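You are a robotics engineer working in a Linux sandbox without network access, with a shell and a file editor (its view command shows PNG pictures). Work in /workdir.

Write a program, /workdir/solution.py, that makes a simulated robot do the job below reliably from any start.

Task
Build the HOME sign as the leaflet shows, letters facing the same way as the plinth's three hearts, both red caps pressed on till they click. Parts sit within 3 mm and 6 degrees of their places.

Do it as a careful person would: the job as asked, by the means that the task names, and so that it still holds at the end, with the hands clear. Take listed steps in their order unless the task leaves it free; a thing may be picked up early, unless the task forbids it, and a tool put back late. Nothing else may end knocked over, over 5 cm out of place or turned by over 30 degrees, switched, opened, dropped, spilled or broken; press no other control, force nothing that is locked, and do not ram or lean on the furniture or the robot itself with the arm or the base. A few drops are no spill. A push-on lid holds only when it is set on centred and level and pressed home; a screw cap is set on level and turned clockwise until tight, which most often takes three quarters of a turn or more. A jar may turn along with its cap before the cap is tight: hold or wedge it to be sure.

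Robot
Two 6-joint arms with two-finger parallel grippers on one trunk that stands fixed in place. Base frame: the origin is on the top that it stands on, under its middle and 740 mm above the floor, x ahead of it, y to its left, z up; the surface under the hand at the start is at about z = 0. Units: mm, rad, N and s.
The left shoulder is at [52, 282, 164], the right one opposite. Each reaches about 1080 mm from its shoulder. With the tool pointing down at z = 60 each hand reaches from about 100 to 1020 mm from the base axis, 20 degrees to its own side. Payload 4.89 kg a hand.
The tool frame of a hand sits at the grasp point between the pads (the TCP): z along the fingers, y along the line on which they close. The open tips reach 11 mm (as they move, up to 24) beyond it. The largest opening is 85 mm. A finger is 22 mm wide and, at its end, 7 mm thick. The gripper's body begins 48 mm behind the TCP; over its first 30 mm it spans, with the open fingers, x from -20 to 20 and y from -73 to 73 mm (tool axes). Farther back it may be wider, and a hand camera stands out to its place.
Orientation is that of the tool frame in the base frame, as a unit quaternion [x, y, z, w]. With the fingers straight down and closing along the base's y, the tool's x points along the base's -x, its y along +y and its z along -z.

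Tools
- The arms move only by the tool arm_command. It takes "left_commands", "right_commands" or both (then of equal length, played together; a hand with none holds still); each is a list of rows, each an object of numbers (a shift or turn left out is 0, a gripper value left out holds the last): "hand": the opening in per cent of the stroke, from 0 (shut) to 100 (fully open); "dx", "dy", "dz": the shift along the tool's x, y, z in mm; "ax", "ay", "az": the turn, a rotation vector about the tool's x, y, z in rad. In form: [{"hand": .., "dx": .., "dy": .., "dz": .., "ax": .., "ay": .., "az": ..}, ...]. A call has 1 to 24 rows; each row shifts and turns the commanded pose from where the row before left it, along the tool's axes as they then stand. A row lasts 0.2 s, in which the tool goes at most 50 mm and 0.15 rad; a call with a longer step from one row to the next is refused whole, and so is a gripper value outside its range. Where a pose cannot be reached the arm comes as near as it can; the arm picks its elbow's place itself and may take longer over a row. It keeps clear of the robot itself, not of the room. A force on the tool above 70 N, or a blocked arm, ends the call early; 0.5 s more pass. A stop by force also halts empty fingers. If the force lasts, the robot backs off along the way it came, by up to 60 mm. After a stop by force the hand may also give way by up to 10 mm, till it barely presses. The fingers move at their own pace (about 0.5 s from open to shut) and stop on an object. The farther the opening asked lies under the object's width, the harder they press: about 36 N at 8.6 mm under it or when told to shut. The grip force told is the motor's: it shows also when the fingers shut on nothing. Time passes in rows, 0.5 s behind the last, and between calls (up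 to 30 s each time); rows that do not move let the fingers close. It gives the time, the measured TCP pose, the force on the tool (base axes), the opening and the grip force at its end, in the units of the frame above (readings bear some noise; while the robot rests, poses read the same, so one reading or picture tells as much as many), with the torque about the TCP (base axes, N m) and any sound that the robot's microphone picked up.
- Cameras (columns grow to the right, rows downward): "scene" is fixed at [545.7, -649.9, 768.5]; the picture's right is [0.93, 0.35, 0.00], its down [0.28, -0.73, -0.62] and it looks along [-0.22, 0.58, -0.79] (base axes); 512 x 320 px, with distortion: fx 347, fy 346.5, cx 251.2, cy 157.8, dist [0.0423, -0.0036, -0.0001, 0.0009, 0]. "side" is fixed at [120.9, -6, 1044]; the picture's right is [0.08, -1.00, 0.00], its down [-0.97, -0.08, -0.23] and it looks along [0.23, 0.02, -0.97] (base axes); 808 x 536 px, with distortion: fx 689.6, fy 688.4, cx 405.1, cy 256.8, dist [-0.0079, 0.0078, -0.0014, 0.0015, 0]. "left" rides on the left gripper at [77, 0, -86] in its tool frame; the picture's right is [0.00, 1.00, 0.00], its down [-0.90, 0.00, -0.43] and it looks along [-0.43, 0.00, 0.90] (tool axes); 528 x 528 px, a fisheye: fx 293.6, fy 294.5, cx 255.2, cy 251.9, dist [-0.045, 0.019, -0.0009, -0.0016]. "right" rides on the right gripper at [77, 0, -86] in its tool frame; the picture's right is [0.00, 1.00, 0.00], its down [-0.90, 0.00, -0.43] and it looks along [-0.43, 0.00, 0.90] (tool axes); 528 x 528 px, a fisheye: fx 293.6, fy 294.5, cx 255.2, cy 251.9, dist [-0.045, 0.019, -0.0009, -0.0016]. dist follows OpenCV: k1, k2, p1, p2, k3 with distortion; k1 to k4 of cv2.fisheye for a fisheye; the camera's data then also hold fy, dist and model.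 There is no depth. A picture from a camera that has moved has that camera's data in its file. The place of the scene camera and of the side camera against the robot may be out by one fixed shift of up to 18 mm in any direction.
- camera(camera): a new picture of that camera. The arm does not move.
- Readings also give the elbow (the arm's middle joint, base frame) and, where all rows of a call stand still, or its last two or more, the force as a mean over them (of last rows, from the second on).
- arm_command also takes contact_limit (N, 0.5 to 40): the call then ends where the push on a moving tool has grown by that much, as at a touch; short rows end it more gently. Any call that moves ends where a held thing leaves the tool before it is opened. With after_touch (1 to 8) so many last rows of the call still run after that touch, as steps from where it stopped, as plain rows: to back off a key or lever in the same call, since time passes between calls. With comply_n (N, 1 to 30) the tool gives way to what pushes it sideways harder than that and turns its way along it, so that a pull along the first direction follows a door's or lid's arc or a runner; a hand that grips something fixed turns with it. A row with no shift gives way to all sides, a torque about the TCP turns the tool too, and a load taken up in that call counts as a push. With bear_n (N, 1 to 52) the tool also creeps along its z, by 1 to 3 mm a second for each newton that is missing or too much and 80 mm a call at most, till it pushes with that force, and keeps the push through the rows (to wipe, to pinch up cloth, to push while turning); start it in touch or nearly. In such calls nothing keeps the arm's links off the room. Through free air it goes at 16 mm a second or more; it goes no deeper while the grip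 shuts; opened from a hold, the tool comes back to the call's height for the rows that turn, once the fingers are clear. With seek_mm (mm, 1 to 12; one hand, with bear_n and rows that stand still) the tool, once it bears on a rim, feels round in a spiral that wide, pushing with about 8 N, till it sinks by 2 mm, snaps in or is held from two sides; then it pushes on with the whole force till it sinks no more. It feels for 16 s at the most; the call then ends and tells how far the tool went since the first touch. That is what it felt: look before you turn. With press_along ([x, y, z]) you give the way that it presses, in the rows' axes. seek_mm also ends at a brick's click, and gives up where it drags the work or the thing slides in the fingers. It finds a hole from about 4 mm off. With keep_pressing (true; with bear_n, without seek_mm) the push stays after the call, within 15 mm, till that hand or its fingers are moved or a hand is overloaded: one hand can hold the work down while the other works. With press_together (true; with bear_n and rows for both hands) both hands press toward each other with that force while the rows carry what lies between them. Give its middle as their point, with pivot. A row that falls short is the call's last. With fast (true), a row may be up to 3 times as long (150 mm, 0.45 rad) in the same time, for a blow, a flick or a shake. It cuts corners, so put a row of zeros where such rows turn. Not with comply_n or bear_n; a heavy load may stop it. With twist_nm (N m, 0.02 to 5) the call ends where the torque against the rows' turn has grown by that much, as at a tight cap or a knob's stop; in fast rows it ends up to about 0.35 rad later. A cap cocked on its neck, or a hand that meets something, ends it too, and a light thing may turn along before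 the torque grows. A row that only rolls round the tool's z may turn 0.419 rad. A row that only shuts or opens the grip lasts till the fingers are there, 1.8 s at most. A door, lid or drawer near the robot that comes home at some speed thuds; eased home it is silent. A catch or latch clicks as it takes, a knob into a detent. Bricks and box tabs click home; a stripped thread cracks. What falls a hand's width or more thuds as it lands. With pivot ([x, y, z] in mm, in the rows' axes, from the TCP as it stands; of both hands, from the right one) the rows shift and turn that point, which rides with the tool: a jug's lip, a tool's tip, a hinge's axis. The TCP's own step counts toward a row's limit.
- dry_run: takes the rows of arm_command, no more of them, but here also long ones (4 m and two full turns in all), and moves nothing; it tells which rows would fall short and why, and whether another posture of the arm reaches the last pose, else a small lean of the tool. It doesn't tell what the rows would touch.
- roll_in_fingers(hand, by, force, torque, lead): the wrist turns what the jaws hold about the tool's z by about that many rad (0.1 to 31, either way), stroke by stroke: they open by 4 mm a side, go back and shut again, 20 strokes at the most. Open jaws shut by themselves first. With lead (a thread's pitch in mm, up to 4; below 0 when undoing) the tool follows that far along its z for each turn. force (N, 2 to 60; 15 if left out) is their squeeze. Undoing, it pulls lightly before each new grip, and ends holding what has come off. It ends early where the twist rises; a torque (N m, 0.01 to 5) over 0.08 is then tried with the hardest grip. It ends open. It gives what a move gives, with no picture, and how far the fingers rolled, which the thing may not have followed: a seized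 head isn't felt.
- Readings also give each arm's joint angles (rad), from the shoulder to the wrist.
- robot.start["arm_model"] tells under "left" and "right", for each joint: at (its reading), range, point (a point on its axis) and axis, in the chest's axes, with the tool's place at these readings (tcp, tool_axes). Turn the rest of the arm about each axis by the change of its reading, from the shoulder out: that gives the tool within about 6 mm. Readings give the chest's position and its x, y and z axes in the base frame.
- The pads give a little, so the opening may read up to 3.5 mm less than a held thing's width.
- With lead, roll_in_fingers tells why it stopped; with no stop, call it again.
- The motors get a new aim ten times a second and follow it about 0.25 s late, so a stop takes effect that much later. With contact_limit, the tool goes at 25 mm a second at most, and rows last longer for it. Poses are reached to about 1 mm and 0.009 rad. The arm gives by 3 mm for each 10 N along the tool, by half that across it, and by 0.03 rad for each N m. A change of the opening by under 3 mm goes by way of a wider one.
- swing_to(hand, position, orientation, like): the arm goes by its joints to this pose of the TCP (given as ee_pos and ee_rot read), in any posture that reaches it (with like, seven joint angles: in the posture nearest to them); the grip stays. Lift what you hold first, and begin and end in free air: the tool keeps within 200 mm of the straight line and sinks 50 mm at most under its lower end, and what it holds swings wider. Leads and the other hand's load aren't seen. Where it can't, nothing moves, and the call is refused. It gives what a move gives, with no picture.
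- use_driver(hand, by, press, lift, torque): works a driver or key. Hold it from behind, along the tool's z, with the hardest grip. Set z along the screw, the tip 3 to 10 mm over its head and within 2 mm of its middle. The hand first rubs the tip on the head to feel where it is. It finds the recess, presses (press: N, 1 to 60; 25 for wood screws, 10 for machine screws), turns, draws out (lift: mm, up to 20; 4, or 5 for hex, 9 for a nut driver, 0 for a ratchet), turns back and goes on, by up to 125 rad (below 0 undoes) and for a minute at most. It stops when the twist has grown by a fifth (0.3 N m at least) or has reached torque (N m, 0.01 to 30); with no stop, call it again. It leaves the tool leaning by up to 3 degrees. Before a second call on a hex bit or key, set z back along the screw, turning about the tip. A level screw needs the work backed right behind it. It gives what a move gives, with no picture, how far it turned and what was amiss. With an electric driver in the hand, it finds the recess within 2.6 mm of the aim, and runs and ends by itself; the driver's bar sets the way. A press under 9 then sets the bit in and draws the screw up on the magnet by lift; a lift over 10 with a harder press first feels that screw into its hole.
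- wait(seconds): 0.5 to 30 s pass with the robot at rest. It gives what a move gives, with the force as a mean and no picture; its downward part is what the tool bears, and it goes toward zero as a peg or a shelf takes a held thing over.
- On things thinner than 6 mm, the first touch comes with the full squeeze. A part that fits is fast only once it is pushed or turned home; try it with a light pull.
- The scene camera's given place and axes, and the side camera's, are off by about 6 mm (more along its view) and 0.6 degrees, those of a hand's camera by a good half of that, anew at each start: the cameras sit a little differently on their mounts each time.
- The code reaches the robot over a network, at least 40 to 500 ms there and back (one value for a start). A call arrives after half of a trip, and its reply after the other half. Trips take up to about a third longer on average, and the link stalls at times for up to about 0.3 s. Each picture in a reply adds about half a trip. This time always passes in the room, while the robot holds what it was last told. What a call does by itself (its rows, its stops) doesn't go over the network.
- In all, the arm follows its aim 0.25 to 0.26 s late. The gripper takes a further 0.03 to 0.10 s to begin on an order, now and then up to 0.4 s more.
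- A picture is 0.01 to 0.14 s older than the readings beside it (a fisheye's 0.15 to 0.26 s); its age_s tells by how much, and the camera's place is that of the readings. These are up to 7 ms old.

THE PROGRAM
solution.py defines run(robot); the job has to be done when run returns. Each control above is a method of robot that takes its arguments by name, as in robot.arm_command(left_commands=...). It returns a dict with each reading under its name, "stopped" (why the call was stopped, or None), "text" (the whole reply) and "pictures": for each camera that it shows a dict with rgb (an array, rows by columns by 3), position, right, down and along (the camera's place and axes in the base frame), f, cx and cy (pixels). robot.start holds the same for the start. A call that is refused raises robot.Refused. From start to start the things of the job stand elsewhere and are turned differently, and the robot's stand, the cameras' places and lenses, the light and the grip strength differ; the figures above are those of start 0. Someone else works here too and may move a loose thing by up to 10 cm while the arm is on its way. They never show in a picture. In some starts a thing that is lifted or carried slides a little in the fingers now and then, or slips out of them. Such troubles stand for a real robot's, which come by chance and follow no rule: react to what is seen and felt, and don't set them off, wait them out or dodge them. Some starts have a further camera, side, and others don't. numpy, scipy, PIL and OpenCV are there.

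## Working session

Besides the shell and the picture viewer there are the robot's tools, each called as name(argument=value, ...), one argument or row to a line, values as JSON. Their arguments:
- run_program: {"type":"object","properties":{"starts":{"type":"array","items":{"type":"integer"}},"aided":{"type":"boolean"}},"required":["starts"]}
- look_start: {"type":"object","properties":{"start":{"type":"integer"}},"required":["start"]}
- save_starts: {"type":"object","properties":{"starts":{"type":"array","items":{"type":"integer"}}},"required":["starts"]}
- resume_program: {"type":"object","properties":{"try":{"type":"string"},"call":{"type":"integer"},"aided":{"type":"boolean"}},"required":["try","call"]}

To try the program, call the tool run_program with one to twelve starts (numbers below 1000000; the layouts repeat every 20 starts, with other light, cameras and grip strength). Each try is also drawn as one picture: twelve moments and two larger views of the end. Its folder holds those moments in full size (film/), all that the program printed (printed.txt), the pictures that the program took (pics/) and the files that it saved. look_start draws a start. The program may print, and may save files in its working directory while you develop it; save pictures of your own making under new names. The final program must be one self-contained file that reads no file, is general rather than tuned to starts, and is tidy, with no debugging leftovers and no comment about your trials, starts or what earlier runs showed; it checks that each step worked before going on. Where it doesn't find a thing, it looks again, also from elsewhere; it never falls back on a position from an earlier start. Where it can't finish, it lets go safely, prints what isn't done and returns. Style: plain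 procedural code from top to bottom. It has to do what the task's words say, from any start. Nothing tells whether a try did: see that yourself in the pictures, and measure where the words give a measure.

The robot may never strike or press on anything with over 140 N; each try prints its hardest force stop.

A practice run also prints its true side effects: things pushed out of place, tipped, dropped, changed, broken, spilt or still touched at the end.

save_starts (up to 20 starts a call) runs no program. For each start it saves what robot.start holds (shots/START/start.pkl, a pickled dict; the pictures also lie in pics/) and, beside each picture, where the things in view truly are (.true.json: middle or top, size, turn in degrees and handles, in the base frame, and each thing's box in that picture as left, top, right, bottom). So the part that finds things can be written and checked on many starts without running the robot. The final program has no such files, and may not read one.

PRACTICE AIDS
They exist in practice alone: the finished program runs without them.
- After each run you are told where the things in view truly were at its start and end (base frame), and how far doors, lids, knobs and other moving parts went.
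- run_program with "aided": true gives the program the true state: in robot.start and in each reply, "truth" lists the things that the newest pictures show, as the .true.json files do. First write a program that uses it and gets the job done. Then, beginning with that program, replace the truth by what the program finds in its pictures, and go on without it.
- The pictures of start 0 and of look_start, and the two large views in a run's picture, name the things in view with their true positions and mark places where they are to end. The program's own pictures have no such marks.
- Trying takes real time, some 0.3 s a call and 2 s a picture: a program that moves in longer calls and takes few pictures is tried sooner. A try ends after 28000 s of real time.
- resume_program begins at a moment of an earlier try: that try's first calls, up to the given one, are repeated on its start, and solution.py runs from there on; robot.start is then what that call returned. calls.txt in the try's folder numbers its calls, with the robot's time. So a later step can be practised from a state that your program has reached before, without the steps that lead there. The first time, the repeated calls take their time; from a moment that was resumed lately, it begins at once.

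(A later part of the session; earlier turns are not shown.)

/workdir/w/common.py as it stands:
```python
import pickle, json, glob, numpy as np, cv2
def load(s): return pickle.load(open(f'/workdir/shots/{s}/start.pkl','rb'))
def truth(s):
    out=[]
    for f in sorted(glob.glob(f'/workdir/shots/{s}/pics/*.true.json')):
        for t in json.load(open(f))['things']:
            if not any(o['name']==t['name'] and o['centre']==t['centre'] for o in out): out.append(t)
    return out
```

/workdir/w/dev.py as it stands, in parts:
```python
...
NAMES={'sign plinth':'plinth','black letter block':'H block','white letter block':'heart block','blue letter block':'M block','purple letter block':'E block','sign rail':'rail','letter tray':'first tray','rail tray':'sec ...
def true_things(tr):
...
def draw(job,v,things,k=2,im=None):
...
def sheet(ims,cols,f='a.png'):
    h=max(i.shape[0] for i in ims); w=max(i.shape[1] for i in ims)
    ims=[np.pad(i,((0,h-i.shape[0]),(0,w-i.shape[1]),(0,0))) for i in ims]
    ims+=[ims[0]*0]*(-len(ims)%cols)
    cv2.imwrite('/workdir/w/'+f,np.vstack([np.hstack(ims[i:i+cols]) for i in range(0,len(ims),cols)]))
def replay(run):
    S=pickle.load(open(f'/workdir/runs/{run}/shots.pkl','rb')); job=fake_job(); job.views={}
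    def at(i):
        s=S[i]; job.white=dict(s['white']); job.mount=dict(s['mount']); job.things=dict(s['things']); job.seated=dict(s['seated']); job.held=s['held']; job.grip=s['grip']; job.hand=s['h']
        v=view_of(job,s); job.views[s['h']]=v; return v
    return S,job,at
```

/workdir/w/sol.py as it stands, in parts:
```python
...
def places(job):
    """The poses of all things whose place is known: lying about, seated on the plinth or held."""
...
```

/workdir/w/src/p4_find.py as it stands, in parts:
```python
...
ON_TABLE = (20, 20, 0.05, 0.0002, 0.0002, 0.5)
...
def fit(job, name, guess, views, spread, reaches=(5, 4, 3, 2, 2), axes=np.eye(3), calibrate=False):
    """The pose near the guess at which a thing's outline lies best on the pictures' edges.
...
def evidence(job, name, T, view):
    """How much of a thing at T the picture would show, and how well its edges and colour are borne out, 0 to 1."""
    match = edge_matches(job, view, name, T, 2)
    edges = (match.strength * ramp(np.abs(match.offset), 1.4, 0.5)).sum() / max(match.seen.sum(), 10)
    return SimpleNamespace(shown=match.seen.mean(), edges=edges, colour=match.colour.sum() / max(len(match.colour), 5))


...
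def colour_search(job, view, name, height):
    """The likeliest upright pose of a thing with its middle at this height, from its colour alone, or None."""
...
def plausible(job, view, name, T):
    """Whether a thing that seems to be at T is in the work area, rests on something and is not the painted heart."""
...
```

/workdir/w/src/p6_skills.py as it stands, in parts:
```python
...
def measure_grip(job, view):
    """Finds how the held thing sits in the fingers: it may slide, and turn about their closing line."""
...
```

```bash
cd /workdir/w; cat > t1.py <<'E'
from dev import *
S,job,at=replay('012_start42')
ims=[]
for i in (1,2,6,9):
    v=at(i)
    if i==1:
        job.things={}
    old=job.things.get('plinth')
    g=colour_search(job,v,'plinth',19)
    print(i,'guess',None if g is None else (g[:3,3],np.degrees(np.arctan2(g[1,0],g[0,0]))))
    if g is not None:
        T=fit(job,'plinth',g,[v],ON_TABLE); print(T[:3,3],evidence(job,'plinth',T,v),plausible(job,v,'plinth',T))
    tt=true_things(S[i]['truth'])
    T=fit(job,'plinth',tt['plinth'],[v],ON_TABLE,(9,7,5,4,3,2,2)); print('  from truth',T[:3,3]-tt['plinth'][:3,3],evidence(job,'plinth',T,v))
    ims.append(draw(job,v,{'plinth':T if g is None else g},k=1))
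sheet(ims,2)
E
python3 t1.py
```

```text
1 guess (array([ 313.03, -216.76,   19.  ]), np.float64(88.98653861387795))
[ 312.51 -218.37   19.  ] namespace(shown=np.float64(1.0), edges=np.float64(0.7089065147361732), colour=np.float32(0.96666706)) True
  from truth [ 0.51 -6.34 -0.  ] namespace(shown=np.float64(1.0), edges=np.float64(0.7093430653348773), colour=np.float32(0.9679394))
2 guess (array([ 319.1 , -210.97,   19.  ]), np.float64(88.95264520488097))
[ 319.27 -212.99   19.  ] namespace(shown=np.float64(0.9552845528455285), edges=np.float64(0.5210829231977233), colour=np.float32(0.4949739)) True
  from truth [3.48 3.94 0.  ] namespace(shown=np.float64(0.9512195121951219), edges=np.float64(0.5489662075413798), colour=np.float32(0.27521747))
6 guess (array([ 305.74, -204.69,   19.  ]), np.float64(89.57347681966819))
[ 304.67 -205.74   19.  ] namespace(shown=np.float64(0.9634146341463414), edges=np.float64(0.3891889867264391), colour=np.float32(0.5610968)) True
  from truth [-4.09 -3.03  0.  ] namespace(shown=np.float64(0.9563492063492064), edges=np.float64(0.5730544084367033), colour=np.float32(0.55096394))
9 guess (array([ 306.36, -205.01,   19.  ]), np.float64(89.5823755148064))
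[ 305.24 -206.35   19.  ] namespace(shown=np.float64(0.9634146341463414), edges=np.float64(0.41786534994265), colour=np.float32(0.5592076)) True
  from truth [-3.76 -2.93  0.  ] namespace(shown=np.float64(0.9563492063492064), edges=np.float64(0.5876324631315046), colour=np.float32(0.5671209))
```

View /workdir/w/a.png

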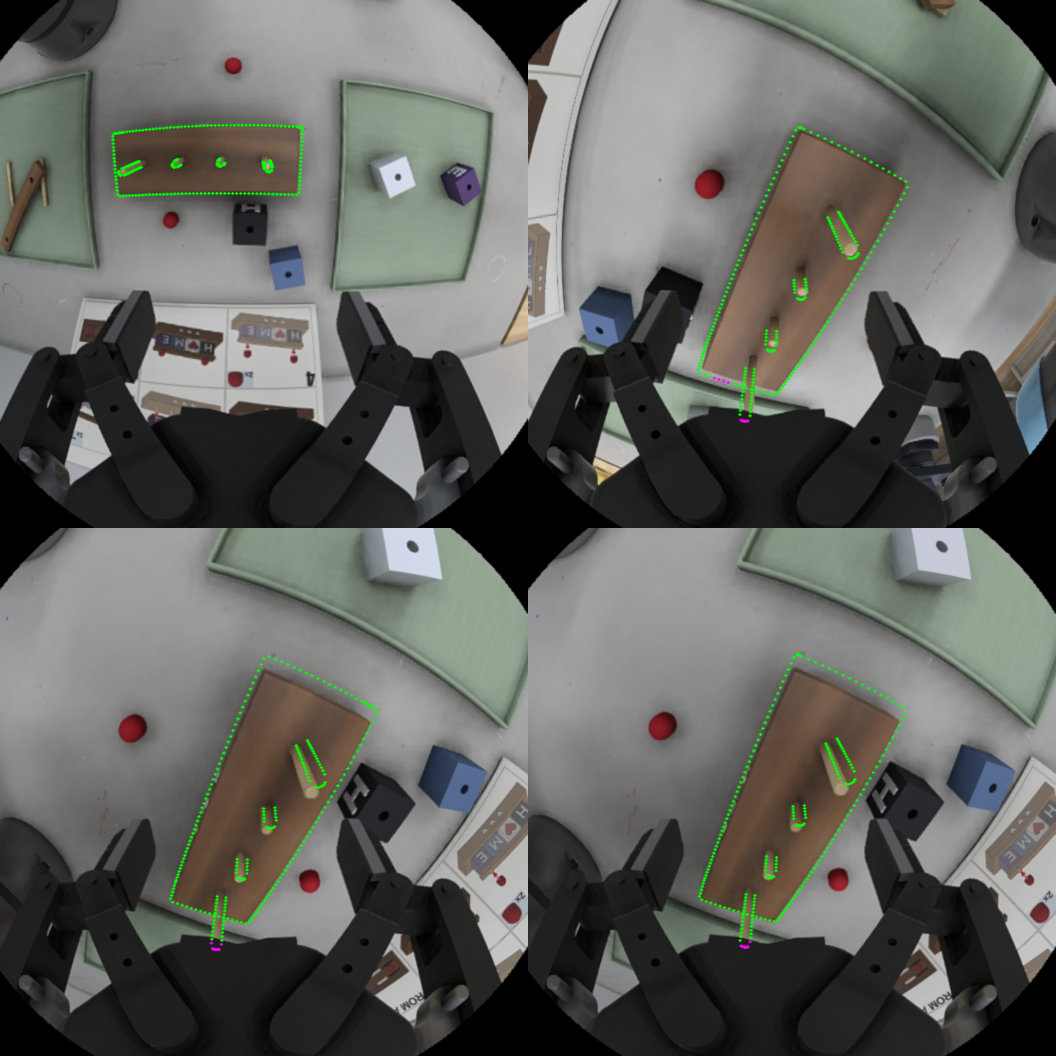

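```bash
cd /workdir; sed -n 62,135p runs/012_start41/log.txt | cut -c1-250; echo ...;  sed -n 180,208p runs/012_start41/log.txt | cut -c1-250
```

```text
     settle calls 2 from [ 0.31  0.23 -0.24] to [0.11 0.33 0.56] mrad [ 2.06 -5.02  2.72]
   height over 69.56
     cmd right 19 {'contact_limit': 8} stop: stopped in row 19 (right hand): TOUCH pos [388.6 -11.6  71. ] F [ 0.2 -0.9  0.2] w 43.9 t 135.7
   height over -0.54
   height over -0.54
  > let_go   @84
       cmd right 1 {} stop:  pos [388.6 -11.6  71. ] F [-0.1 -0.4 -0.2] w 53.0 t 136.7
       cmd right 1 {} stop:  pos [388.6 -11.6 115.3] F [-0.1 -0.7 -0.9] w 84.9 t 139.6
  > check_seat  H block  @87
     picture 15 right T(388.6 -11.6 115.3|y177.9 t0.3)
> fetch  heart block  @89
  > study  heart block  @89
     picture 16 right T(321.5 100.7 87.5|y179.7 t0.1)
     picture 17 right T(371.6 140.0 84.2|y67.6 t0.3)
     faces [T(358.2 102.6 27.0|y-161.4 t0.3),26.91]
   studied heart block T(358.2 102.6 27.0|y-161.4 t0.3) err [0.2  0.62 0.03] yaw -0.4 (true tilt 0) [0.76, 0.86]
     cmd right 1 {} stop:  pos [371.6 140.   84.2] F [ 0.9 -0.1  0.2] w 59.9 t 153.9
  > pick  heart block plan(right T(358.2 102.7 42.3|y18.6 t0.3) w44 gap8 grip[ 0.    0.   15.23]) {'chances': 3} @102
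     picture 18 right T(359.1 102.6 92.6|y18.8 t0.3)
     settle 0.7 calls 1 from [ 1.   -0.29 14.34] to [-0.1  -0.59 -0.56] mrad [ 1.67 -0.83  2.2 ]
       cmd right 9 {'contact_limit': 6} stop:  pos [357.8 104.5  42.5] F [ 0.   0.2 -0.3] w 59.9 t 169.6
     settle 0.4 calls 1 from [-0.37  1.8   0.24] to [ 0.03 -0.1   0.14] mrad [ 1.67 -0.83  2.2 ]
       cmd right 1 {} stop:  pos [358.3 102.8  42.4] F [ 0.   0.3 -0.6] w 44.0 t 172.1
       cmd right 8 {} stop: stopped in row 8 (right hand): the held thing left the tool pos [357.7 101.4 160.3] F [ 0.2 -0.4  0.1] w 0.1 t 174.4
    !! TROUBLE the right hand did not arrive: stopped in row 8 (right hand): the held thing left the tool; the commanded pose is now the measured one
> recover   @109
     cmd right 1 {} stop:  pos [357.2 101.3 190.7] F [-0.2  0.8 -0.5] w 85.3 t 179.4
   picture 19 right T(357.2 101.3 190.7|y18.8 t0.4)
    stock: heart block new T(311.1 83.1 26.1|y30.5 t0.5) err [-0.86  0.07 -0.93] yaw -12.5 (true tilt 90)
    stock: second cap from T(251.3 -420.8 12.4|y6.7 t0.0) T(249.6 -431.5 12.5|y6.8 t0.0) err [-2.41 -8.46 -2.54] yaw -133.2 (true tilt 0)
> fetch  heart block  @114
  > study  heart block  @114
     picture 20 right T(347.9 98.5 84.8|y22.7 t0.2)
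     picture 21 right T(283.5 110.3 83.2|y135.0 t0.1)
     faces [T(311.5 83.1 27.2|y-93.5 t89.8),43.12]
   studied heart block T(311.5 83.1 27.2|y-93.5 t89.8) err [-0.5   0.06  0.19] yaw -136.5 (true tilt 90) [0.94, 0.78]
  !! TROUBLE no hand gets a grip on the heart block
> recover   @123
     cmd right 1 {} stop:  pos [283.5 110.3  83.1] F [-0.6  0.   0.1] w 85.3 t 206.8
     cmd right 1 {} stop:  pos [283.1 110.2 189.7] F [-0.6 -1.1 -0.4] w 85.3 t 210.3
   picture 22 right T(283.1 110.2 189.8|y135.0 t0.3)
> fetch  M block  @129
  > study  M block  @129
     picture 23 right T(188.8 -0.1 76.9|y135.0 t0.1)
     picture 24 right T(252.9 -12.3 80.4|y22.3 t0.3)
     faces [T(216.5 -27.9 22.2|y9.2 t0.2),0.00]
     picture 25 right T(217.6 -67.4 80.9|y-89.8 t0.0)
     faces [T(216.4 -27.8 22.2|y-80.9 t0.2),4.00]
     picture 26 right T(180.2 -42.9 80.3|y-157.6 t0.2)
     faces [T(216.4 -27.9 22.1|y-81.0 t0.2),28.30]
   studied M block T(216.4 -27.9 22.1|y-81.0 t0.2) err [0.38 0.07 0.11] yaw 0.0 (true tilt 0) [0.94, 1.0, 0.95, 0.93]
     cmd right 1 {} stop:  pos [180.2 -42.9  80.3] F [ 0.   0.5 -0.5] w 60.6 t 242.2
  > pick  M block plan(right T(216.4 -27.9 37.3|y-81.0 t0.0) w44 gap8 grip[ 0.    0.   15.23]) {'chances': 3} @150
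     picture 27 right T(214.2 -29.1 86.7|y-81.0 t0.0)
     settle 0.7 calls 1 from [-2.16 -1.17 13.36] to [-0.06  0.43 -0.14] mrad [-0.05  0.31 -0.49]
       cmd right 9 {'contact_limit': 6} stop:  pos [217.4 -26.5  37.9] F [0.1 0.9 0.2] w 60.6 t 252.8
     settle 0.4 calls 1 from [1.02 1.43 0.56] to [ 0.32 -0.07  0.56] mrad [-0.05  0.31 -0.49]
       cmd right 1 {} stop:  pos [216.8 -27.9  38. ] F [ 0.5 -0.8  0.3] w 44.0 t 255.3
       cmd right 8 {} stop: stopped in row 8 (right hand): the held thing left the tool pos [215.  -29.7 155. ] F [ 0.4 -0.3 -0.6] w 0.0 t 257.4
    !! TROUBLE the right hand did not arrive: stopped in row 8 (right hand): the held thing left the tool; the commanded pose is now the measured one
> recover   @157
     cmd right 1 {} stop:  pos [214.3 -30.2 189.8] F [-0.7  0.4 -0.6] w 84.8 t 262.6
   picture 28 right T(214.3 -30.2 189.8|y-81.0 t0.2)
    stock: M block new T(218.2 -17.0 22.5|y7.0 t0.2) err [ 0.19 -0.01  0.5 ] yaw 90.0 (true tilt 0)
> fetch  M block  @162
  > study  M block  @162
     picture 29 right T(219.9 -56.3 81.4|y-89.9 t0.3)
     picture 30 right T(252.8 -1.6 79.9|y22.3 t0.2)
      stock: first cap from T(235.0 -331.7 12.4|y-8.3 t0.0) T(232.3 -341.2 12.5|y-7.8 t0.0) err [-1.67 -9.17 -2.46] yaw 66.2 (true tilt 0)
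     faces [T(218.0 -16.7 22.3|y-172.8 t0.1),0.00]
     picture 31 right T(190.8 11.2 80.3|y135.1 t0.2)
     faces [T(218.0 -16.7 22.2|y-82.8 t0.1),8.43]
   studied M block T(218.0 -16.7 22.2|y-82.8 t0.1) err [0.   0.33 0.19] yaw 0.2 (true tilt 0) [0.96, 1.0, 0.92]
     cmd right 1 {} stop:  pos [190.7  11.2  80.2] F [ 0.  -0.3  1. ] w 60.0 t 289.9
...
   height over 69.34
     cmd right 19 {'contact_limit': 8} stop: stopped in row 19 (right hand): TOUCH pos [ 381.1 -168.3   71. ] F [-0.2 -0.3  0.9] w 43.9 t 382.2
   height over -0.35
   height over -0.35
  > let_go   @244
       cmd right 1 {} stop:  pos [ 381.  -168.3   70.9] F [-0.3 -0.2  0.1] w 53.2 t 383.1
       cmd right 1 {} stop:  pos [ 380.9 -168.6  115.1] F [-0.8 -0.4 -0.1] w 85.1 t 385.9
  > check_seat  E block  @247
     picture 41 right T(380.9 -168.6 115.1|y87.6 t0.4)
> fetch  heart block  @249
  > study  heart block  @249
     picture 42 right T(310.7 122.5 85.5|y89.8 t0.2)
     picture 43 right T(349.8 68.1 84.9|y-22.1 t0.1)
     faces [T(311.5 83.4 27.2|y-148.2 t89.3),31.53]
   studied heart block T(311.5 83.4 27.2|y-148.2 t89.3) err [-0.45  0.36  0.23] yaw 140.8 (true tilt 90) [0.9, 0.95]
  !! TROUBLE no hand gets a grip on the heart block
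> recover   @258
     cmd right 1 {} stop:  pos [349.8  68.2  84.9] F [-0.3  0.2 -0.3] w 85.1 t 414.7
     cmd right 1 {} stop:  pos [349.7  68.1 188.6] F [ 0.1 -0.1  0.4] w 85.1 t 418.2
   picture 44 right T(349.7 68.1 188.6|y-22.1 t0.1)
> fetch  heart block  @264
  > study  heart block  @264
     picture 45 right T(348.2 68.9 86.0|y-22.7 t0.1)
     picture 46 right T(282.6 55.8 84.7|y-134.7 t0.3)
     faces [T(311.7 83.4 27.3|y-9.5 t89.7),0.00]
     picture 47 right T(296.2 118.2 84.4|y112.3 t0.1)
     faces [T(311.6 83.3 27.3|y57.9 t89.7),47.51]
   studied heart block T(311.6 83.3 27.3|y57.9 t89.7) err [-0.41  0.31  0.34] yaw -13.1 (true tilt 90) [0.85, 0.81, 0.9]
  !! TROUBLE no hand gets a grip on the heart block
```

```bash
cd /workdir; sed -n 100,150p runs/012_start46/log.txt | cut -c1-200; echo ...;  sed -n 232,290p runs/012_start46/log.txt | cut -c1-200
```

```text
     picture 19 left T(227.5 -114.3 124.7|y-173.2 t0.0)
     grip [ 0.13 -0.13 15.81] tilt(y) 1.2 {'shown': 0.81, 'edges': 0.96, 'colour': 0.68} plinth T(254.3 -113.3 19.0|y6.8 t0.0) {'shown': 0.42, 'edges': 0.4, 'colour': 1.0}
     settle calls 3 from [-2.28  2.27 18.89] to [0.02 0.47 0.19] mrad [ 0.32 -0.84  2.75]
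     picture 20 left T(229.8 -116.1 106.0|y-172.9 t1.2)
     grip [ 0.84 -0.19 15.39] tilt(y) 1.3 {'shown': 0.81, 'edges': 0.97, 'colour': 0.65} plinth T(255.2 -113.7 19.0|y6.9 t0.0) {'shown': 0.48, 'edges': 0.97, 'colour': 0.98}
     settle calls 5 from [-0.56  0.34  0.62] to [-0.46  0.24 -0.48] mrad [-0.17  3.79  4.48]
   height over 33.53
     cmd left 10 {'contact_limit': 8} stop: stopped in row 4 (left hand): TOUCH pos [ 230.4 -114.8  101. ] F [-0.3  0.4 -0.4] w 43.9 t 223.4
   height over 29.62
     cmd left 8 {'bear_n': 8, 'press_along': [-0.016722779237115692, 0.010967199394444209, 0.9998000145989345], 'seek_mm': 3.5} stop:  pos [ 221.9 -110.7   72.3] F [-3.6 -8.5  8.5] w 43.9 t 237.9 the 
   height over 0.93
  > let_go   @133
       cmd left 1 {} stop:  pos [ 221.9 -110.7   72.2] F [ 0.1 -0.4  0.2] w 53.2 t 239.3
       cmd left 1 {} stop:  pos [ 222.2 -107.4  113. ] F [-0.1 -0.1 -0.1] w 85.3 t 242.2
  > check_seat  heart block  @136
     picture 21 left T(222.2 -107.4 113.0|y-172.3 t1.3)
    !! TROUBLE the heart block does not sit in its place
> recover   @138
     cmd left 1 {} stop:  pos [ 222.2 -107.4  113. ] F [ 0.4 -0.1 -0.6] w 85.3 t 246.6
     cmd left 1 {} stop:  pos [ 223.  -107.5  189.3] F [ 0.  -0.5  0.2] w 85.3 t 249.9
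   picture 22 left T(223.0 -107.5 189.3|y-172.3 t1.3)
    stock: first cap from T(499.2 -124.6 8.1|y-6.8 t0.1) T(505.3 -126.4 7.4|y-4.0 t0.1) err [ 5.31 -0.37 -2.57] yaw 92.0 (true tilt 0)
    stock: heart block from T(228.9 -115.5 55.9|y7.7 t0.0) T(220.7 -111.5 56.8|y6.9 t0.0) err [-0.27 -0.49  0.83] yaw -0.1 (true tilt 0)
    stock: plinth from T(255.0 -113.7 19.0|y6.9 t0.0) T(247.3 -109.9 19.0|y4.6 t0.0) err [ 0.29  0.15 -0.  ] yaw -0.4 (true tilt 0)
> fetch  heart block  @144
  > study  heart block  @144
     picture 23 left T(221.7 -148.8 113.8|y-90.2 t0.3)
     picture 24 left T(220.8 -75.1 115.7|y89.9 t0.3)
     faces [T(221.3 -111.4 56.3|y7.2 t0.1),48.49]
   studied heart block T(221.3 -111.4 56.3|y7.2 t0.1) err [ 0.27 -0.39  0.29] yaw 0.2 (true tilt 0) [0.99, 0.88]
     cmd left 1 {} stop:  pos [220.8 -75.1 115.7] F [ 0.  -0.4 -0.1] w 59.9 t 269.6
  > pick  heart block plan(left T(221.3 -111.4 71.5|y7.2 t0.1) w44 gap8 grip[ 0.    0.   15.23]) {'chances': 3} @157
     picture 25 left T(221.0 -110.0 123.2|y7.3 t0.3)
     settle 0.7 calls 3 from [-0.28  1.46 15.68] to [-0.18 -0.04  0.28] mrad [0.45 3.95 1.62]
       cmd left 10 {'contact_limit': 6} stop:  pos [ 222.2 -112.4   72.2] F [-0.1 -0.1 -0.6] w 59.9 t 283.0
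     settle 0.4 calls 3 from [ 0.93 -0.99  0.68] to [-0.37 -0.19  0.48] mrad [-1.3  -0.16 -2.37]
       cmd left 1 {} stop:  pos [ 221.  -111.5   71.9] F [ 0.4  0.4 -0.3] w 44.1 t 287.6
> insert  T(221.4 -112.0 56.0|y4.6 t0.0)  @169
  > line_up  T(-26.0 0.0 37.0|y0.0 t0.0)  @169
     picture 26 left T(220.6 -111.1 124.0|y4.8 t0.0)
     grip [ 0.56  0.12 15.37] tilt(y) -0.1 {'shown': 0.81, 'edges': 0.94, 'colour': 0.61} plinth T(247.3 -109.9 19.0|y4.6 t0.0) {'shown': 0.58, 'edges': 0.79, 'colour': 1.0}
     settle calls 4 from [-0.23  0.45 18.64] to [ 0.07 -0.45  0.34] mrad [ 0.62 -2.15  1.34]
     picture 27 left T(220.9 -112.0 105.6|y4.8 t0.0)
     grip [ 0.96  0.31 15.11] tilt(y) 0.7 {'shown': 0.81, 'edges': 0.94, 'colour': 0.79} plinth T(247.3 -109.5 19.0|y4.7 t0.0) {'shown': 0.61, 'edges': 0.69, 'colour': 1.0}
     settle calls 8 from [ 0.68 -0.2   0.51] to [-0.72  0.4   0.81] mrad [ 0.37 -3.16 -1.74]
   height over 34.82
     cmd left 10 {'contact_limit': 8} stop: stopped in row 10 (left hand): TOUCH pos [ 220.2 -111.6   72.2] F [ 0.2 -0.8 -1. ] w 44.1 t 311.0
   height over 1.12
   height over 1.12
  > let_go   @188
       cmd left 1 {} stop:  pos [ 219.6 -111.2   71.8] F [-0.1  0.6  0.2] w 53.1 t 312.0
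...
     settle 0.4 calls 3 from [ 0.01 -0.73 -0.83] to [0.21 0.17 0.17] mrad [-2.3   2.04 -0.85]
       cmd left 1 {} stop:  pos [ 267.6 -388.4   31.8] F [-1.2  0.3  0.7] w 26.0 t 521.1
> insert  T(246.7 -109.4 84.0|y4.7 t0.0)  @323
  > line_up  T(-0.0 0.0 65.0|y0.0 t0.0)  @323
     picture 46 left T(201.5 -116.5 147.6|y-175.3 t0.3)
     grip [-47.27   0.08  23.42] tilt(y) -2.6 {'shown': 0.57, 'edges': 0.88, 'colour': 0.73} plinth T(246.7 -109.4 19.0|y4.7 t0.0) {'shown': 0.32, 'edges': 0.62, 'colour': 1.0}
     settle calls 3 from [ 2.16 -2.75 17.4 ] to [-0.34  0.35 -0.3 ] mrad [ 2.02 -2.01 -0.25]
     picture 47 left T(199.0 -113.4 129.9|y-175.2 t2.8)
     grip [-47.31  -0.26  23.8 ] tilt(y) -3.2 {'shown': 0.59, 'edges': 0.91, 'colour': 0.99} plinth T(247.4 -109.6 19.0|y4.8 t0.0) {'shown': 0.31, 'edges': 0.87, 'colour': 1.0}
     settle calls 5 from [-0.3   0.15 -0.17] to [0.2  0.45 0.43] mrad [3.45 0.49 7.49]
   height over 25.42
     cmd left 8 {'contact_limit': 8} stop: stopped in row 4 (left hand): TOUCH pos [ 199.1 -113.   125. ] F [ 0.2  0.5 -0.6] w 26.0 t 540.4
   height over 20.02
     cmd left 8 {'bear_n': 8, 'press_along': [0.05807013652865945, -0.0013267236918084804, 0.9983116242175031], 'seek_mm': 3.5} stop:  pos [ 196.9 -110.1  104.4] F [-0.4  3.   7.6] w 26.0 t 559.0 the 
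   height over -0.98
  > let_go   @339
       cmd left 1 {} stop:  pos [ 197.1 -110.   104.3] F [ 0.  -0.1  0.7] w 34.9 t 560.5
       cmd left 1 {} stop:  pos [ 194.9 -111.5  129.1] F [-0.4  0.3  0.7] w 84.9 t 563.4
  > check_seat  rail  @342
     picture 48 left T(195.0 -111.5 129.1|y-178.7 t3.3)
    !! TROUBLE the rail does not sit in its place
> recover   @344
     cmd left 1 {} stop:  pos [ 194.9 -111.5  129.1] F [ 0.2 -0.2 -0.6] w 84.9 t 567.8
     cmd left 1 {} stop:  pos [ 195.  -111.9  189.3] F [ 0.3 -0.6  0. ] w 84.9 t 570.8
   picture 49 left T(195.0 -111.9 189.3|y-178.7 t3.3)
> fetch  rail  @350
  > study  rail  @350
     picture 50 left T(213.0 -107.7 256.9|y180.0 t0.3)
     picture 51 left T(275.6 -110.8 256.2|y0.1 t0.2)
      stock: first cap from T(508.0 -126.5 6.1|y-5.2 t0.1) T(501.7 -126.0 6.0|y-3.6 t0.1) err [ 1.66  0.03 -4.03] yaw 92.4 (true tilt 0)
   studied rail T(245.1 -109.0 84.2|y1.1 t0.1) err [ 0.09 -0.    0.23] yaw -179.9 (true tilt 0) [0.93, 0.97]
     cmd left 1 {} stop:  pos [ 276.  -110.6  256.2] F [ 0.  -0.3 -0.6] w 42.7 t 594.6
  > pick  rail plan(left T(245.1 -109.0 104.3|y1.1 t0.0) w26 gap8 grip[ 0.    0.   20.07]) {'chances': 3} @363
     picture 52 left T(247.3 -108.7 153.9|y1.0 t0.2)
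     settle 0.7 calls 1 from [ 2.21  0.29 29.6 ] to [ 0.21 -0.11 -0.  ] mrad [-3.78 -0.04 -2.02]
       cmd left 6 {'contact_limit': 6} stop:  pos [ 245.1 -108.8  104.7] F [ 0.1  0.1 -0.1] w 42.7 t 601.8
     settle 0.4 calls 0 from [0.01 0.2  0.4 ] to [0.01 0.2  0.4 ] mrad [-3.78 -0.04 -2.02]
       cmd left 1 {} stop:  pos [ 245.3 -108.9  104.8] F [ 0.1 -0.9 -0.3] w 25.9 t 602.8
> insert  T(246.2 -109.7 84.0|y1.2 t0.0)  @370
  > line_up  T(0.0 0.0 65.0|y0.0 t0.0)  @370
     picture 53 left T(246.5 -111.0 147.6|y1.1 t0.4)
     grip [ 0.3  -0.   20.96] tilt(y) 0.7 {'shown': 0.8, 'edges': 0.83, 'colour': 0.68} plinth T(246.2 -109.7 19.0|y1.2 t0.0) {'shown': 0.31, 'edges': 0.76, 'colour': 1.0}
     settle calls 4 from [ 1.13 -1.74 17.68] to [-0.27  0.16 -0.52] mrad [-4.11 -4.12 -1.35]
     picture 54 left T(245.1 -109.1 129.4|y1.3 t0.9)
     grip [ 0.31 -0.03 21.08] tilt(y) 0.9 {'shown': 0.8, 'edges': 0.91, 'colour': 0.87} plinth T(245.9 -109.2 19.0|y1.3 t0.0) {'shown': 0.31, 'edges': 1.0, 'colour': 1.0}
     settle calls 1 from [-0.07  0.16 -0.63] to [-0.07  0.16 -0.63] mrad [-4.21 -0.86 -0.43]
   height over 24.37
     cmd left 7 {'contact_limit': 8} stop:  pos [ 245.2 -110.1  105. ] F [0.6 2.  3.1] w 25.9 t 617.0
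   height over -0.03
   height over -0.03
  > let_go   @382
       cmd left 1 {} stop:  pos [ 245.2 -110.1  104.9] F [ 0.3 -0.1 -0.5] w 34.7 t 618.4
       cmd left 1 {} stop:  pos [ 243.9 -110.4  130.5] F [-0.5 -0.3  0.1] w 85.0 t 621.3
  > check_seat  rail  @385
     picture 55 left T(243.9 -110.4 130.5|y1.3 t0.6)
> fetch  first cap  @387
  > study  first cap  @387
    > park  left  @387
     picture 56 right T(488.3 -125.4 52.4|y179.9 t0.0)
```

```bash
cd /workdir; grep -n "mount\|studied\|plinth from\|TROUBLE" runs/012_start46/log.txt | cut -c1-200; sed -n 94,100p runs/012_start46/log.txt | cut -c1-200; grep -n "seek_mm" runs/012_start46/log.txt | cut -c200-700; for s in 43 44 45; do grep -h "mount" runs/012_start$s/log.txt; done
```

```text
23:    stock: plinth from T(247.8 -55.5 19.0|y7.2 t0.0) T(253.7 -115.3 19.0|y6.2 t0.0) err [-0.33 -2.34 -0.01] yaw -0.8 (true tilt 0)
29:    stock: plinth from T(251.5 -110.9 19.0|y6.6 t0.0) T(256.8 -115.8 19.0|y6.7 t0.0) err [ 2.8  -2.82 -0.03] yaw -0.3 (true tilt 0)
32: mount [ 0.29 -0.21 -2.32] [-3.84  8.54 -4.52] [0.83, 0.7, 0.95, 0.93]
35: studied plinth T(254.2 -113.3 19.0|y6.9 t0.0) err [ 0.21 -0.29 -0.03] yaw -0.1 (true tilt 0) [0.83, 0.7, 0.95, 0.93]
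42:    stock: plinth from T(256.9 -111.6 19.0|y7.2 t0.0) T(253.7 -116.9 19.0|y7.0 t0.0) err [-0.3  -3.93 -0.  ] yaw 0.0 (true tilt 0)
46:    stock: plinth from T(253.7 -116.9 19.0|y7.0 t0.0) T(252.6 -110.9 19.0|y7.3 t0.0) err [-1.4   2.11  0.01] yaw 0.3 (true tilt 0)
49: mount [-0.69 -1.7   0.88] [ 3.78 -3.95  4.8 ] [0.91, 0.89, 0.91, 0.82]
52: studied plinth T(254.1 -113.3 19.0|y6.8 t0.0) err [ 0.14 -0.3   0.01] yaw -0.2 (true tilt 0) [0.9, 0.9, 0.91, 0.82]
60:   studied H block T(402.3 340.3 27.2|y-167.2 t0.2) err [0.25 0.34 0.17] yaw -0.2 (true tilt 0) [0.89, 0.73]
90:   studied heart block T(190.1 81.1 22.2|y-141.7 t0.1) err [0.1  0.13 0.2 ] yaw 0.3 (true tilt 0) [0.81, 0.85]
116:    !! TROUBLE the heart block does not sit in its place
123:    stock: plinth from T(255.0 -113.7 19.0|y6.9 t0.0) T(247.3 -109.9 19.0|y4.6 t0.0) err [ 0.29  0.15 -0.  ] yaw -0.4 (true tilt 0)
129:   studied heart block T(221.3 -111.4 56.3|y7.2 t0.1) err [ 0.27 -0.39  0.29] yaw 0.2 (true tilt 0) [0.99, 0.88]
160:   studied M block T(237.1 286.8 27.0|y-43.7 t0.1) err [ 0.13 -0.16  0.  ] yaw 0.3 (true tilt 0) [0.92, 0.84]
195:   studied E block T(323.6 375.4 27.1|y-37.5 t0.1) err [0.57 0.37 0.13] yaw 0.5 (true tilt 0) [0.9, 0.94, 0.9, 0.98]
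225:   studied rail T(315.4 -387.9 11.3|y1.0 t0.4) err [0.39 0.08 0.29] yaw 180.0 (true tilt 0) [0.95, 0.98]
252:    !! TROUBLE the rail does not sit in its place
262:   studied rail T(245.1 -109.0 84.2|y1.1 t0.1) err [ 0.09 -0.    0.23] yaw -179.9 (true tilt 0) [0.93, 0.97]
292:   studied first cap T(500.6 -125.5 10.3|y-18.8 t0.0) err [0.62 0.5  0.28] yaw 77.2 (true tilt 0) [0.97, 0.99]
322:   studied second cap T(284.1 -305.1 15.3|y12.0 t0.1) err [ 1.06 -0.07  0.29] yaw -170.0 (true tilt 0) [1.0, 1.0]
     settle 0.7 calls 2 from [-2.39  0.45 14.37] to [ 0.31  0.55 -0.13] mrad [-2.77 -2.93 -2.62]
       cmd left 9 {'contact_limit': 6} stop:  pos [191.2  82.2  37.1] F [0.  0.7 0.4] w 60.5 t 196.0
     settle 0.4 calls 4 from [ 1.1   1.06 -0.33] to [-0.4  -0.34  0.67] mrad [-1.54 -0.38 -2.62]
       cmd left 1 {} stop:  pos [189.9  80.5  38.1] F [0.4 0.2 2.3] w 43.9 t 201.7
> insert  T(228.5 -116.4 56.0|y6.8 t0.0)  @117
  > line_up  T(-26.0 0.0 37.0|y0.0 t0.0)  @117
     picture 19 left T(227.5 -114.3 124.7|y-173.2 t0.0)
 the left tool went since the first touch: [-7.8, 3.6, 0.0]
 the left tool went since the first touch: [-2.5, 3.5, -0.8]
 mount [ 1.03 -1.69 -0.09] [-0.04 -0.71  6.  ] [0.89, 0.89, 0.92, 0.88]
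 mount [-2.1  -2.25  0.97] [-5.9   5.77 -3.38] [0.9, 0.91, 0.92, 0.82]
 mount [-1.87 -1.27  0.22] [-9.2  -0.85 -0.79] [0.85, 0.84, 0.87, 0.83]
 mount [-5.61  1.65  4.27] [-4.8  -2.7   2.91] [0.88, 0.8, 0.88, 0.83]
 mount [-0.05 -1.62 -0.96] [-4.36  9.89  0.45] [0.85, 0.89, 0.94, 0.83]
 mount [ 2.76  3.38 -6.98] [-2.31  0.52 -6.36] [0.87, 0.91, 0.93, 0.82]
```

```bash
cd /workdir/w; cat > t1.py <<'E'
from dev import *
S,job,at=replay('012_start46')
ims=[]
for i in (19,20,46,47):
    v=at(i)
    tt=true_things(S[i]['truth'])
    print(i,'true plinth',tt['plinth'][:3,3],np.degrees(np.arctan2(tt['plinth'][1,0],tt['plinth'][0,0])),'believed',job.things['plinth'][:3,3])
    print('  held true',tt[job.held][:3,3],'believed',places(job)[job.held][:3,3],[ (t['tilt'],t['yaw']) for t in S[i]['truth'] if NAMES.get(t['name'])==job.held])
    measure_grip(job,v); print('  measured',places(job)[job.held][:3,3])
    im=draw(job,v,{'plinth':tt['plinth'],job.held:places(job)[job.held]},k=2)
    ims.append(im[200:900,130:930])
sheet(ims,2)
E
python3 t1.py
```

```text
19 true plinth [ 255. -114.   19.] 7.0 believed [ 254.3  -113.34   19.02]
  held true [ 227. -114.  109.] believed [ 226.96 -114.36  108.8 ] [(0, 7.0)]
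  measured [ 227.39 -114.45  108.89]
20 true plinth [ 255. -114.   19.] 7.0 believed [ 255.15 -113.66   19.01]
  held true [ 229. -116.   90.] believed [ 229.38 -116.33   90.2 ] [(1, 7.0)]
  measured [ 228.69 -116.47   90.63]
46 true plinth [ 247. -110.   19.] 5.0 believed [ 246.73 -109.36   18.98]
  held true [ 249. -112.  124.] believed [ 249.21 -112.5   127.29] [(3, -175.0)]
  measured [ 248.69 -112.45  124.38]
47 true plinth [ 247. -110.   19.] 5.0 believed [ 247.45 -109.59   18.98]
  held true [ 247. -109.  108.] believed [ 247.16 -109.22  108.78] [(1, -175.0)]
  measured [ 247.25 -109.55  108.4 ]
```

View /workdir/w/a.png

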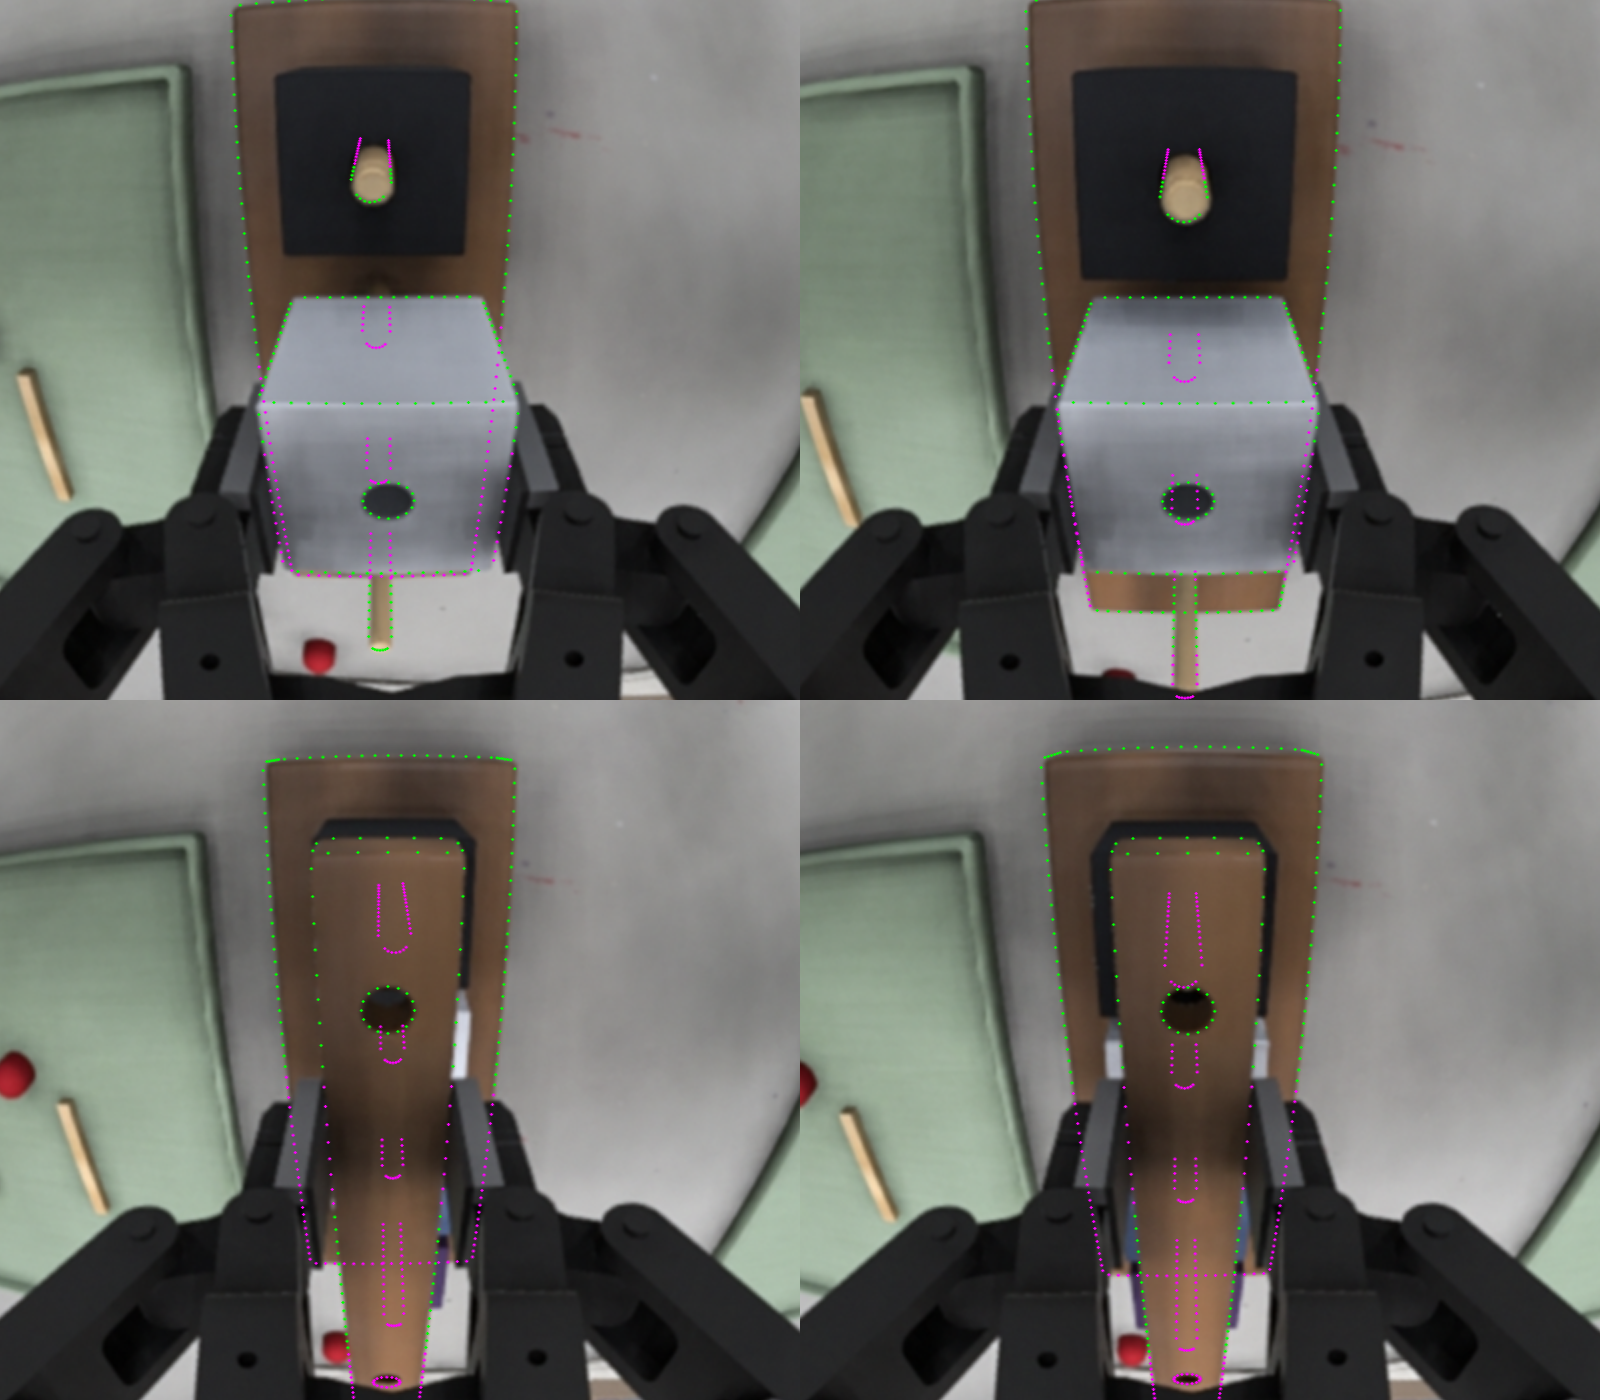

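```bash
cd /workdir; sed -n 190,215p runs/012_start45/log.txt | cut -c1-220; echo ...; sed -n 268,300p runs/012_start45/log.txt | cut -c1-220; echo; echo ==44; sed -n 146,175p runs/012_start44/log.txt | cut -c1-260
```

```text
     cmd left 1 {} stop:  pos [333.5 190.5  86.9] F [-0.4  1.  -0.6] w 60.3 t 425.8
  > pick  H block plan(left T(316.1 228.7 42.2|y-59.4 t0.3) w44 gap8 grip[ 0.   -0.   15.23]) {'chances': 3} @253
     picture 41 left T(314.6 227.7 90.1|y-59.3 t0.3)
     settle 0.7 calls 4 from [-1.32 -0.9  11.87] to [-0.32  0.2  -0.53] mrad [2.94 0.87 1.19]
       cmd left 9 {'contact_limit': 6} stop:  pos [316.5 228.4  42.8] F [-0.1  0.2 -1.7] w 60.3 t 437.4
     settle 0.4 calls 2 from [ 0.44 -0.28  0.57] to [-0.06  0.22  0.57] mrad [ 1.94 -0.87  1.19]
       cmd left 1 {} stop:  pos [316.  228.9  42.8] F [0.5 0.1 0.5] w 43.7 t 441.4
> insert  T(205.8 -177.9 55.9|y23.9 t0.0)  @265
  > line_up  T(-78.0 0.0 37.0|y-0.0 t0.0)  @265
       cmd left 24 {} stop: stopped in row 22 (left hand): the held thing left the tool pos [254.1   6.5 158. ] F [-0.8  0.7 -0.3] w 0.2 t 449.5 heard: thud
    !! TROUBLE the left hand did not arrive: stopped in row 22 (left hand): the held thing left the tool; the commanded pose is now the measured one
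> recover   @267
     cmd left 1 {} stop:  pos [253.8   7.5 189.2] F [0.9 0.  0.3] w 85.2 t 455.1
   picture 42 left T(253.8 7.5 189.2|y149.9 t0.3)
    stock: H block new T(385.0 -11.5 21.6|y7.7 t0.3) err [ 0.96 -0.49 -0.38] yaw -0.3 (true tilt 0)
    stock: first cap from T(216.6 -346.2 6.3|y-14.0 t0.1) T(220.1 -360.5 6.8|y-14.8 t0.1) err [  1.11 -12.5   -8.16] yaw 159.2 (true tilt 0)
> fetch  H block  @272
  > study  H block  @272
     picture 43 left T(349.8 1.9 79.5|y157.7 t0.3)
     picture 44 left T(384.7 -51.8 81.1|y-90.3 t0.1)
     faces [T(384.4 -11.1 22.4|y7.6 t0.3),53.73]
   studied H block T(384.4 -11.1 22.4|y7.6 t0.3) err [ 0.36 -0.14  0.36] yaw -0.4 (true tilt 0) [0.89, 0.96]
     cmd left 1 {} stop:  pos [384.7 -51.8  81.1] F [-0.4  0.  -0.8] w 60.5 t 473.6
  > pick  H block plan(left T(384.4 -11.1 37.6|y-172.4 t0.1) w44 gap8 grip[ 0.   -0.   15.23]) {'chances': 3} @284
     picture 45 left T(382.9 -10.2 87.8|y-172.5 t0.3)
     settle 0.7 calls 1 from [-1.45  0.83 14.21] to [ 0.35  0.33 -0.59] mrad [-1.8  -1.99 -2.76]
...
> fetch  first cap  @360
  > study  first cap  @360
    > park  right  @360
     picture 55 left T(227.5 -311.7 96.9|y67.4 t0.2)
      stock: second cap from T(292.9 -377.2 11.5|y17.6 t0.1) T(299.8 -381.3 12.0|y18.5 t0.1) err [ 0.83 -2.31 -2.98] yaw -155.5 (true tilt 0)
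     picture 56 left T(245.3 -375.4 100.2|y-45.0 t0.2)
   studied first cap T(218.9 -347.7 15.3|y10.0 t0.0) err [-0.08  0.31  0.27] yaw -176.0 (true tilt 0) [1.0, 0.99]
     cmd left 1 {} stop:  pos [ 245.3 -375.4  100.2] F [ 0.2 -0.2 -0.2] w 37.5 t 611.9
  > pick  first cap plan(left T(218.9 -347.7 31.5|y145.0 t0.0) w22 gap8 grip[ 0.    0.   16.22]) {'chances': 3} @377
     picture 57 left T(222.0 -347.1 78.2|y145.1 t0.4)
     settle 0.7 calls 4 from [ 3.08  0.59 22.21] to [-0.32 -0.41 -0.29] mrad [5.11 2.55 3.9 ]
       cmd left 7 {'contact_limit': 6} stop: stopped in row 7 (left hand): TOUCH pos [ 218.1 -347.8   38.2] F [0.1 0.3 1.9] w 37.5 t 629.3
    !! TROUBLE the fingers met something on their way to the first cap
> recover   @384
     cmd left 1 {} stop:  pos [ 218.  -347.8   38.2] F [ 0.5 -0.3  0.6] w 41.7 t 633.0
     cmd left 1 {} stop:  pos [ 218.6 -345.7  189.1] F [-1.   0.2 -0.2] w 85.0 t 638.2
   picture 58 left T(218.6 -345.7 189.1|y145.3 t0.4)
> fetch  first cap  @390
  > study  first cap  @390
     picture 59 left T(232.3 -313.0 102.2|y67.4 t0.3)
     picture 60 left T(248.8 -375.3 101.6|y-45.0 t0.2)
   studied first cap T(218.9 -347.7 15.1|y20.0 t0.1) err [-0.07  0.25  0.13] yaw -166.0 (true tilt 0) [1.0, 1.0]
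     cmd left 1 {} stop:  pos [ 248.8 -375.3  101. ] F [-0.5  0.2 -0.4] w 32.0 t 656.0
  > pick  first cap plan(left T(218.9 -347.7 31.4|y-40.0 t0.1) w22 gap5 grip[ 0.    0.   16.22]) {'chances': 3} @402
     picture 61 left T(220.7 -346.2 81.5|y-40.1 t0.2)
     settle 0.7 calls 2 from [ 1.75  1.52 25.65] to [-0.05 -0.08 -0.05] mrad [-2.51 -3.69  2.45]
       cmd left 7 {'contact_limit': 6} stop:  pos [ 219.9 -346.5   30.1] F [0.3 0.3 0. ] w 32.0 t 665.2
     settle 0.4 calls 1 from [ 0.96  1.23 -1.25] to [ 0.06 -0.07  0.35] mrad [ 2.79  5.02 -3.88]
       cmd left 1 {} stop:  pos [ 219.  -347.8   31.9] F [ 0.1  0.3 -0.2] w 21.7 t 667.5
> insert  T(206.2 -177.8 101.2|y23.8 t0.0)  @411
  > line_up  T(-78.0 0.0 82.3|y0.0 t0.0)  @411
     picture 62 left T(207.2 -179.2 146.3|y-36.1 t0.3)
     grip [-0.06 -0.14 16.63] tilt(y) -0.1 {'shown': 0.58, 'edges': 1.0, 'colour': 0.94} plinth T(277.5 -146.3 18.9|y23.8 t0.0) {'shown': 0.44, 'edges': 0.81, 'colour': 0.93}

==44
  > check_seat  heart block  @115
     picture 21 left T(329.2 27.2 116.0|y103.2 t0.7)
> fetch  M block  @117
  > study  M block  @117
       dry: left hand would fall short: row 11, 12, 13, 14, 15 (row 11: the arm would meet the robot's body; short by 33.0 mm and 0.017 rad; no clear posture reaches the last pose from here; it does with the tool
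       dry: left hand would fall short: row 15, 16 (row 15: the arm would meet the robot's body; short by 25.0 mm and 0.0 rad; no clear posture reaches the last pose from here; it does with the tool turned by [0.
       dry: left hand would fall short: row 14, 15, 16, 17 (row 14: the arm would meet the robot's body; short by 3.0 mm and 0.0 rad; no clear posture reaches the last pose from here; it does with the tool turned
       dry: left hand would fall short: row 16, 17, 18, 19 (row 16: the arm would meet the robot's body; short by 4.0 mm and 0.0 rad; no clear posture reaches the last pose from here; it does with the tool turned
       cmd left 15 {} stop:  pos [250.5 466.1  93.7] F [-0.2  0.2  0.5] w 85.4 t 190.5 head pan, tilt: [0.145, 1.093]
       cmd left 2 {} stop:  pos [250.4 466.   92.7] F [0.1 0.2 0.2] w 85.4 t 191.3 head pan, tilt: [0.145, 1.093]
    !! TROUBLE the left hand did not arrive: it fell short
> recover   @124
     cmd left 1 {} stop:  pos [250.5 466.   92.8] F [-0.1  0.8 -0.2] w 85.4 t 194.4 head pan, tilt: [0.145, 1.093]
     cmd left 10 {} stop:  pos [251.1 466.5 189.2] F [ 0.1 -0.5 -0.6] w 85.4 t 197.1 head pan, tilt: [0.145, 1.093]
     cmd left 1 {} stop:  pos [251.1 466.5 189.2] F [0.3 0.5 0.3] w 85.4 t 197.9 head pan, tilt: [0.145, 1.093]
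   picture 22 left T(251.1 466.5 189.2|y67.4 t0.0)
    stock: M block from T(235.6 431.0 25.8|y10.5 t0.1) T(241.0 420.2 25.8|y10.9 t0.1) err [ 0.01  0.17 -1.16] yaw -0.1 (true tilt 0)
> fetch  M block  @130
  > study  M block  @130
       cmd left 6 {} stop:  pos [256.3 456.   83.8] F [-0.7  0.3  0.7] w 85.4 t 203.0 head pan, tilt: [0.145, 1.093]
     picture 23 left T(256.3 456.0 83.8|y67.4 t0.0)
       dry: left hand would fall short: row 6, 7, 8, 9, 10, 11, 12, 13, 14, 15, 16, 17, 18, 19, 20, 21, 22, 23, 24 (row 6: the arm would meet the robot's body; short by 2.0 mm and 0.14 rad; another posture of the
       dry: left hand would fall short: row 23, 24 (row 23: the arm would meet the robot's body; short by 5.0 mm and 0.0 rad; another posture of the arm reaches the last pose)
       dry: left hand would fall short: row 23, 24 (row 23: the arm would meet the robot's body; short by 5.0 mm and 0.0 rad; another posture of the arm reaches the last pose)
       dry: left hand would fall short: row 23, 24 (row 23: the arm would meet the robot's body; short by 8.0 mm and 0.0 rad; another posture of the arm reaches the last pose)
       dry: left hand would fall short: row 23, 24 (row 23: the arm would meet the robot's body; short by 47.0 mm and 0.017 rad; no clear posture reaches the last pose from here; it does with the tool turned by [
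       dry: left hand would fall short: row 23, 24 (row 23: the arm would meet the robot's body; short by 46.0 mm and 0.017 rad; no clear posture reaches the last pose from here; it does with the tool turned by [
       dry: left hand would fall short: row 23, 24 (row 23: the arm would meet the robot's body; short by 43.0 mm and 0.0 rad; no clear posture reaches the last pose from here; it does with the tool turned by [-0
       dry: left hand would fall short: row 23, 24 (row 23: the arm would meet the robot's body; short by 43.0 mm and 0.0 rad; no clear posture reaches the last pose from here; it does with the tool turned by [-0
       dry: left hand would fall short: row 8, 9, 10, 11, 12, 13, 14, 15, 16, 17, 18, 19, 20, 21, 22, 23, 24 (row 8: the arm would meet the robot's body; short by 2.0 mm and 0.087 rad; no clear posture reaches th
```

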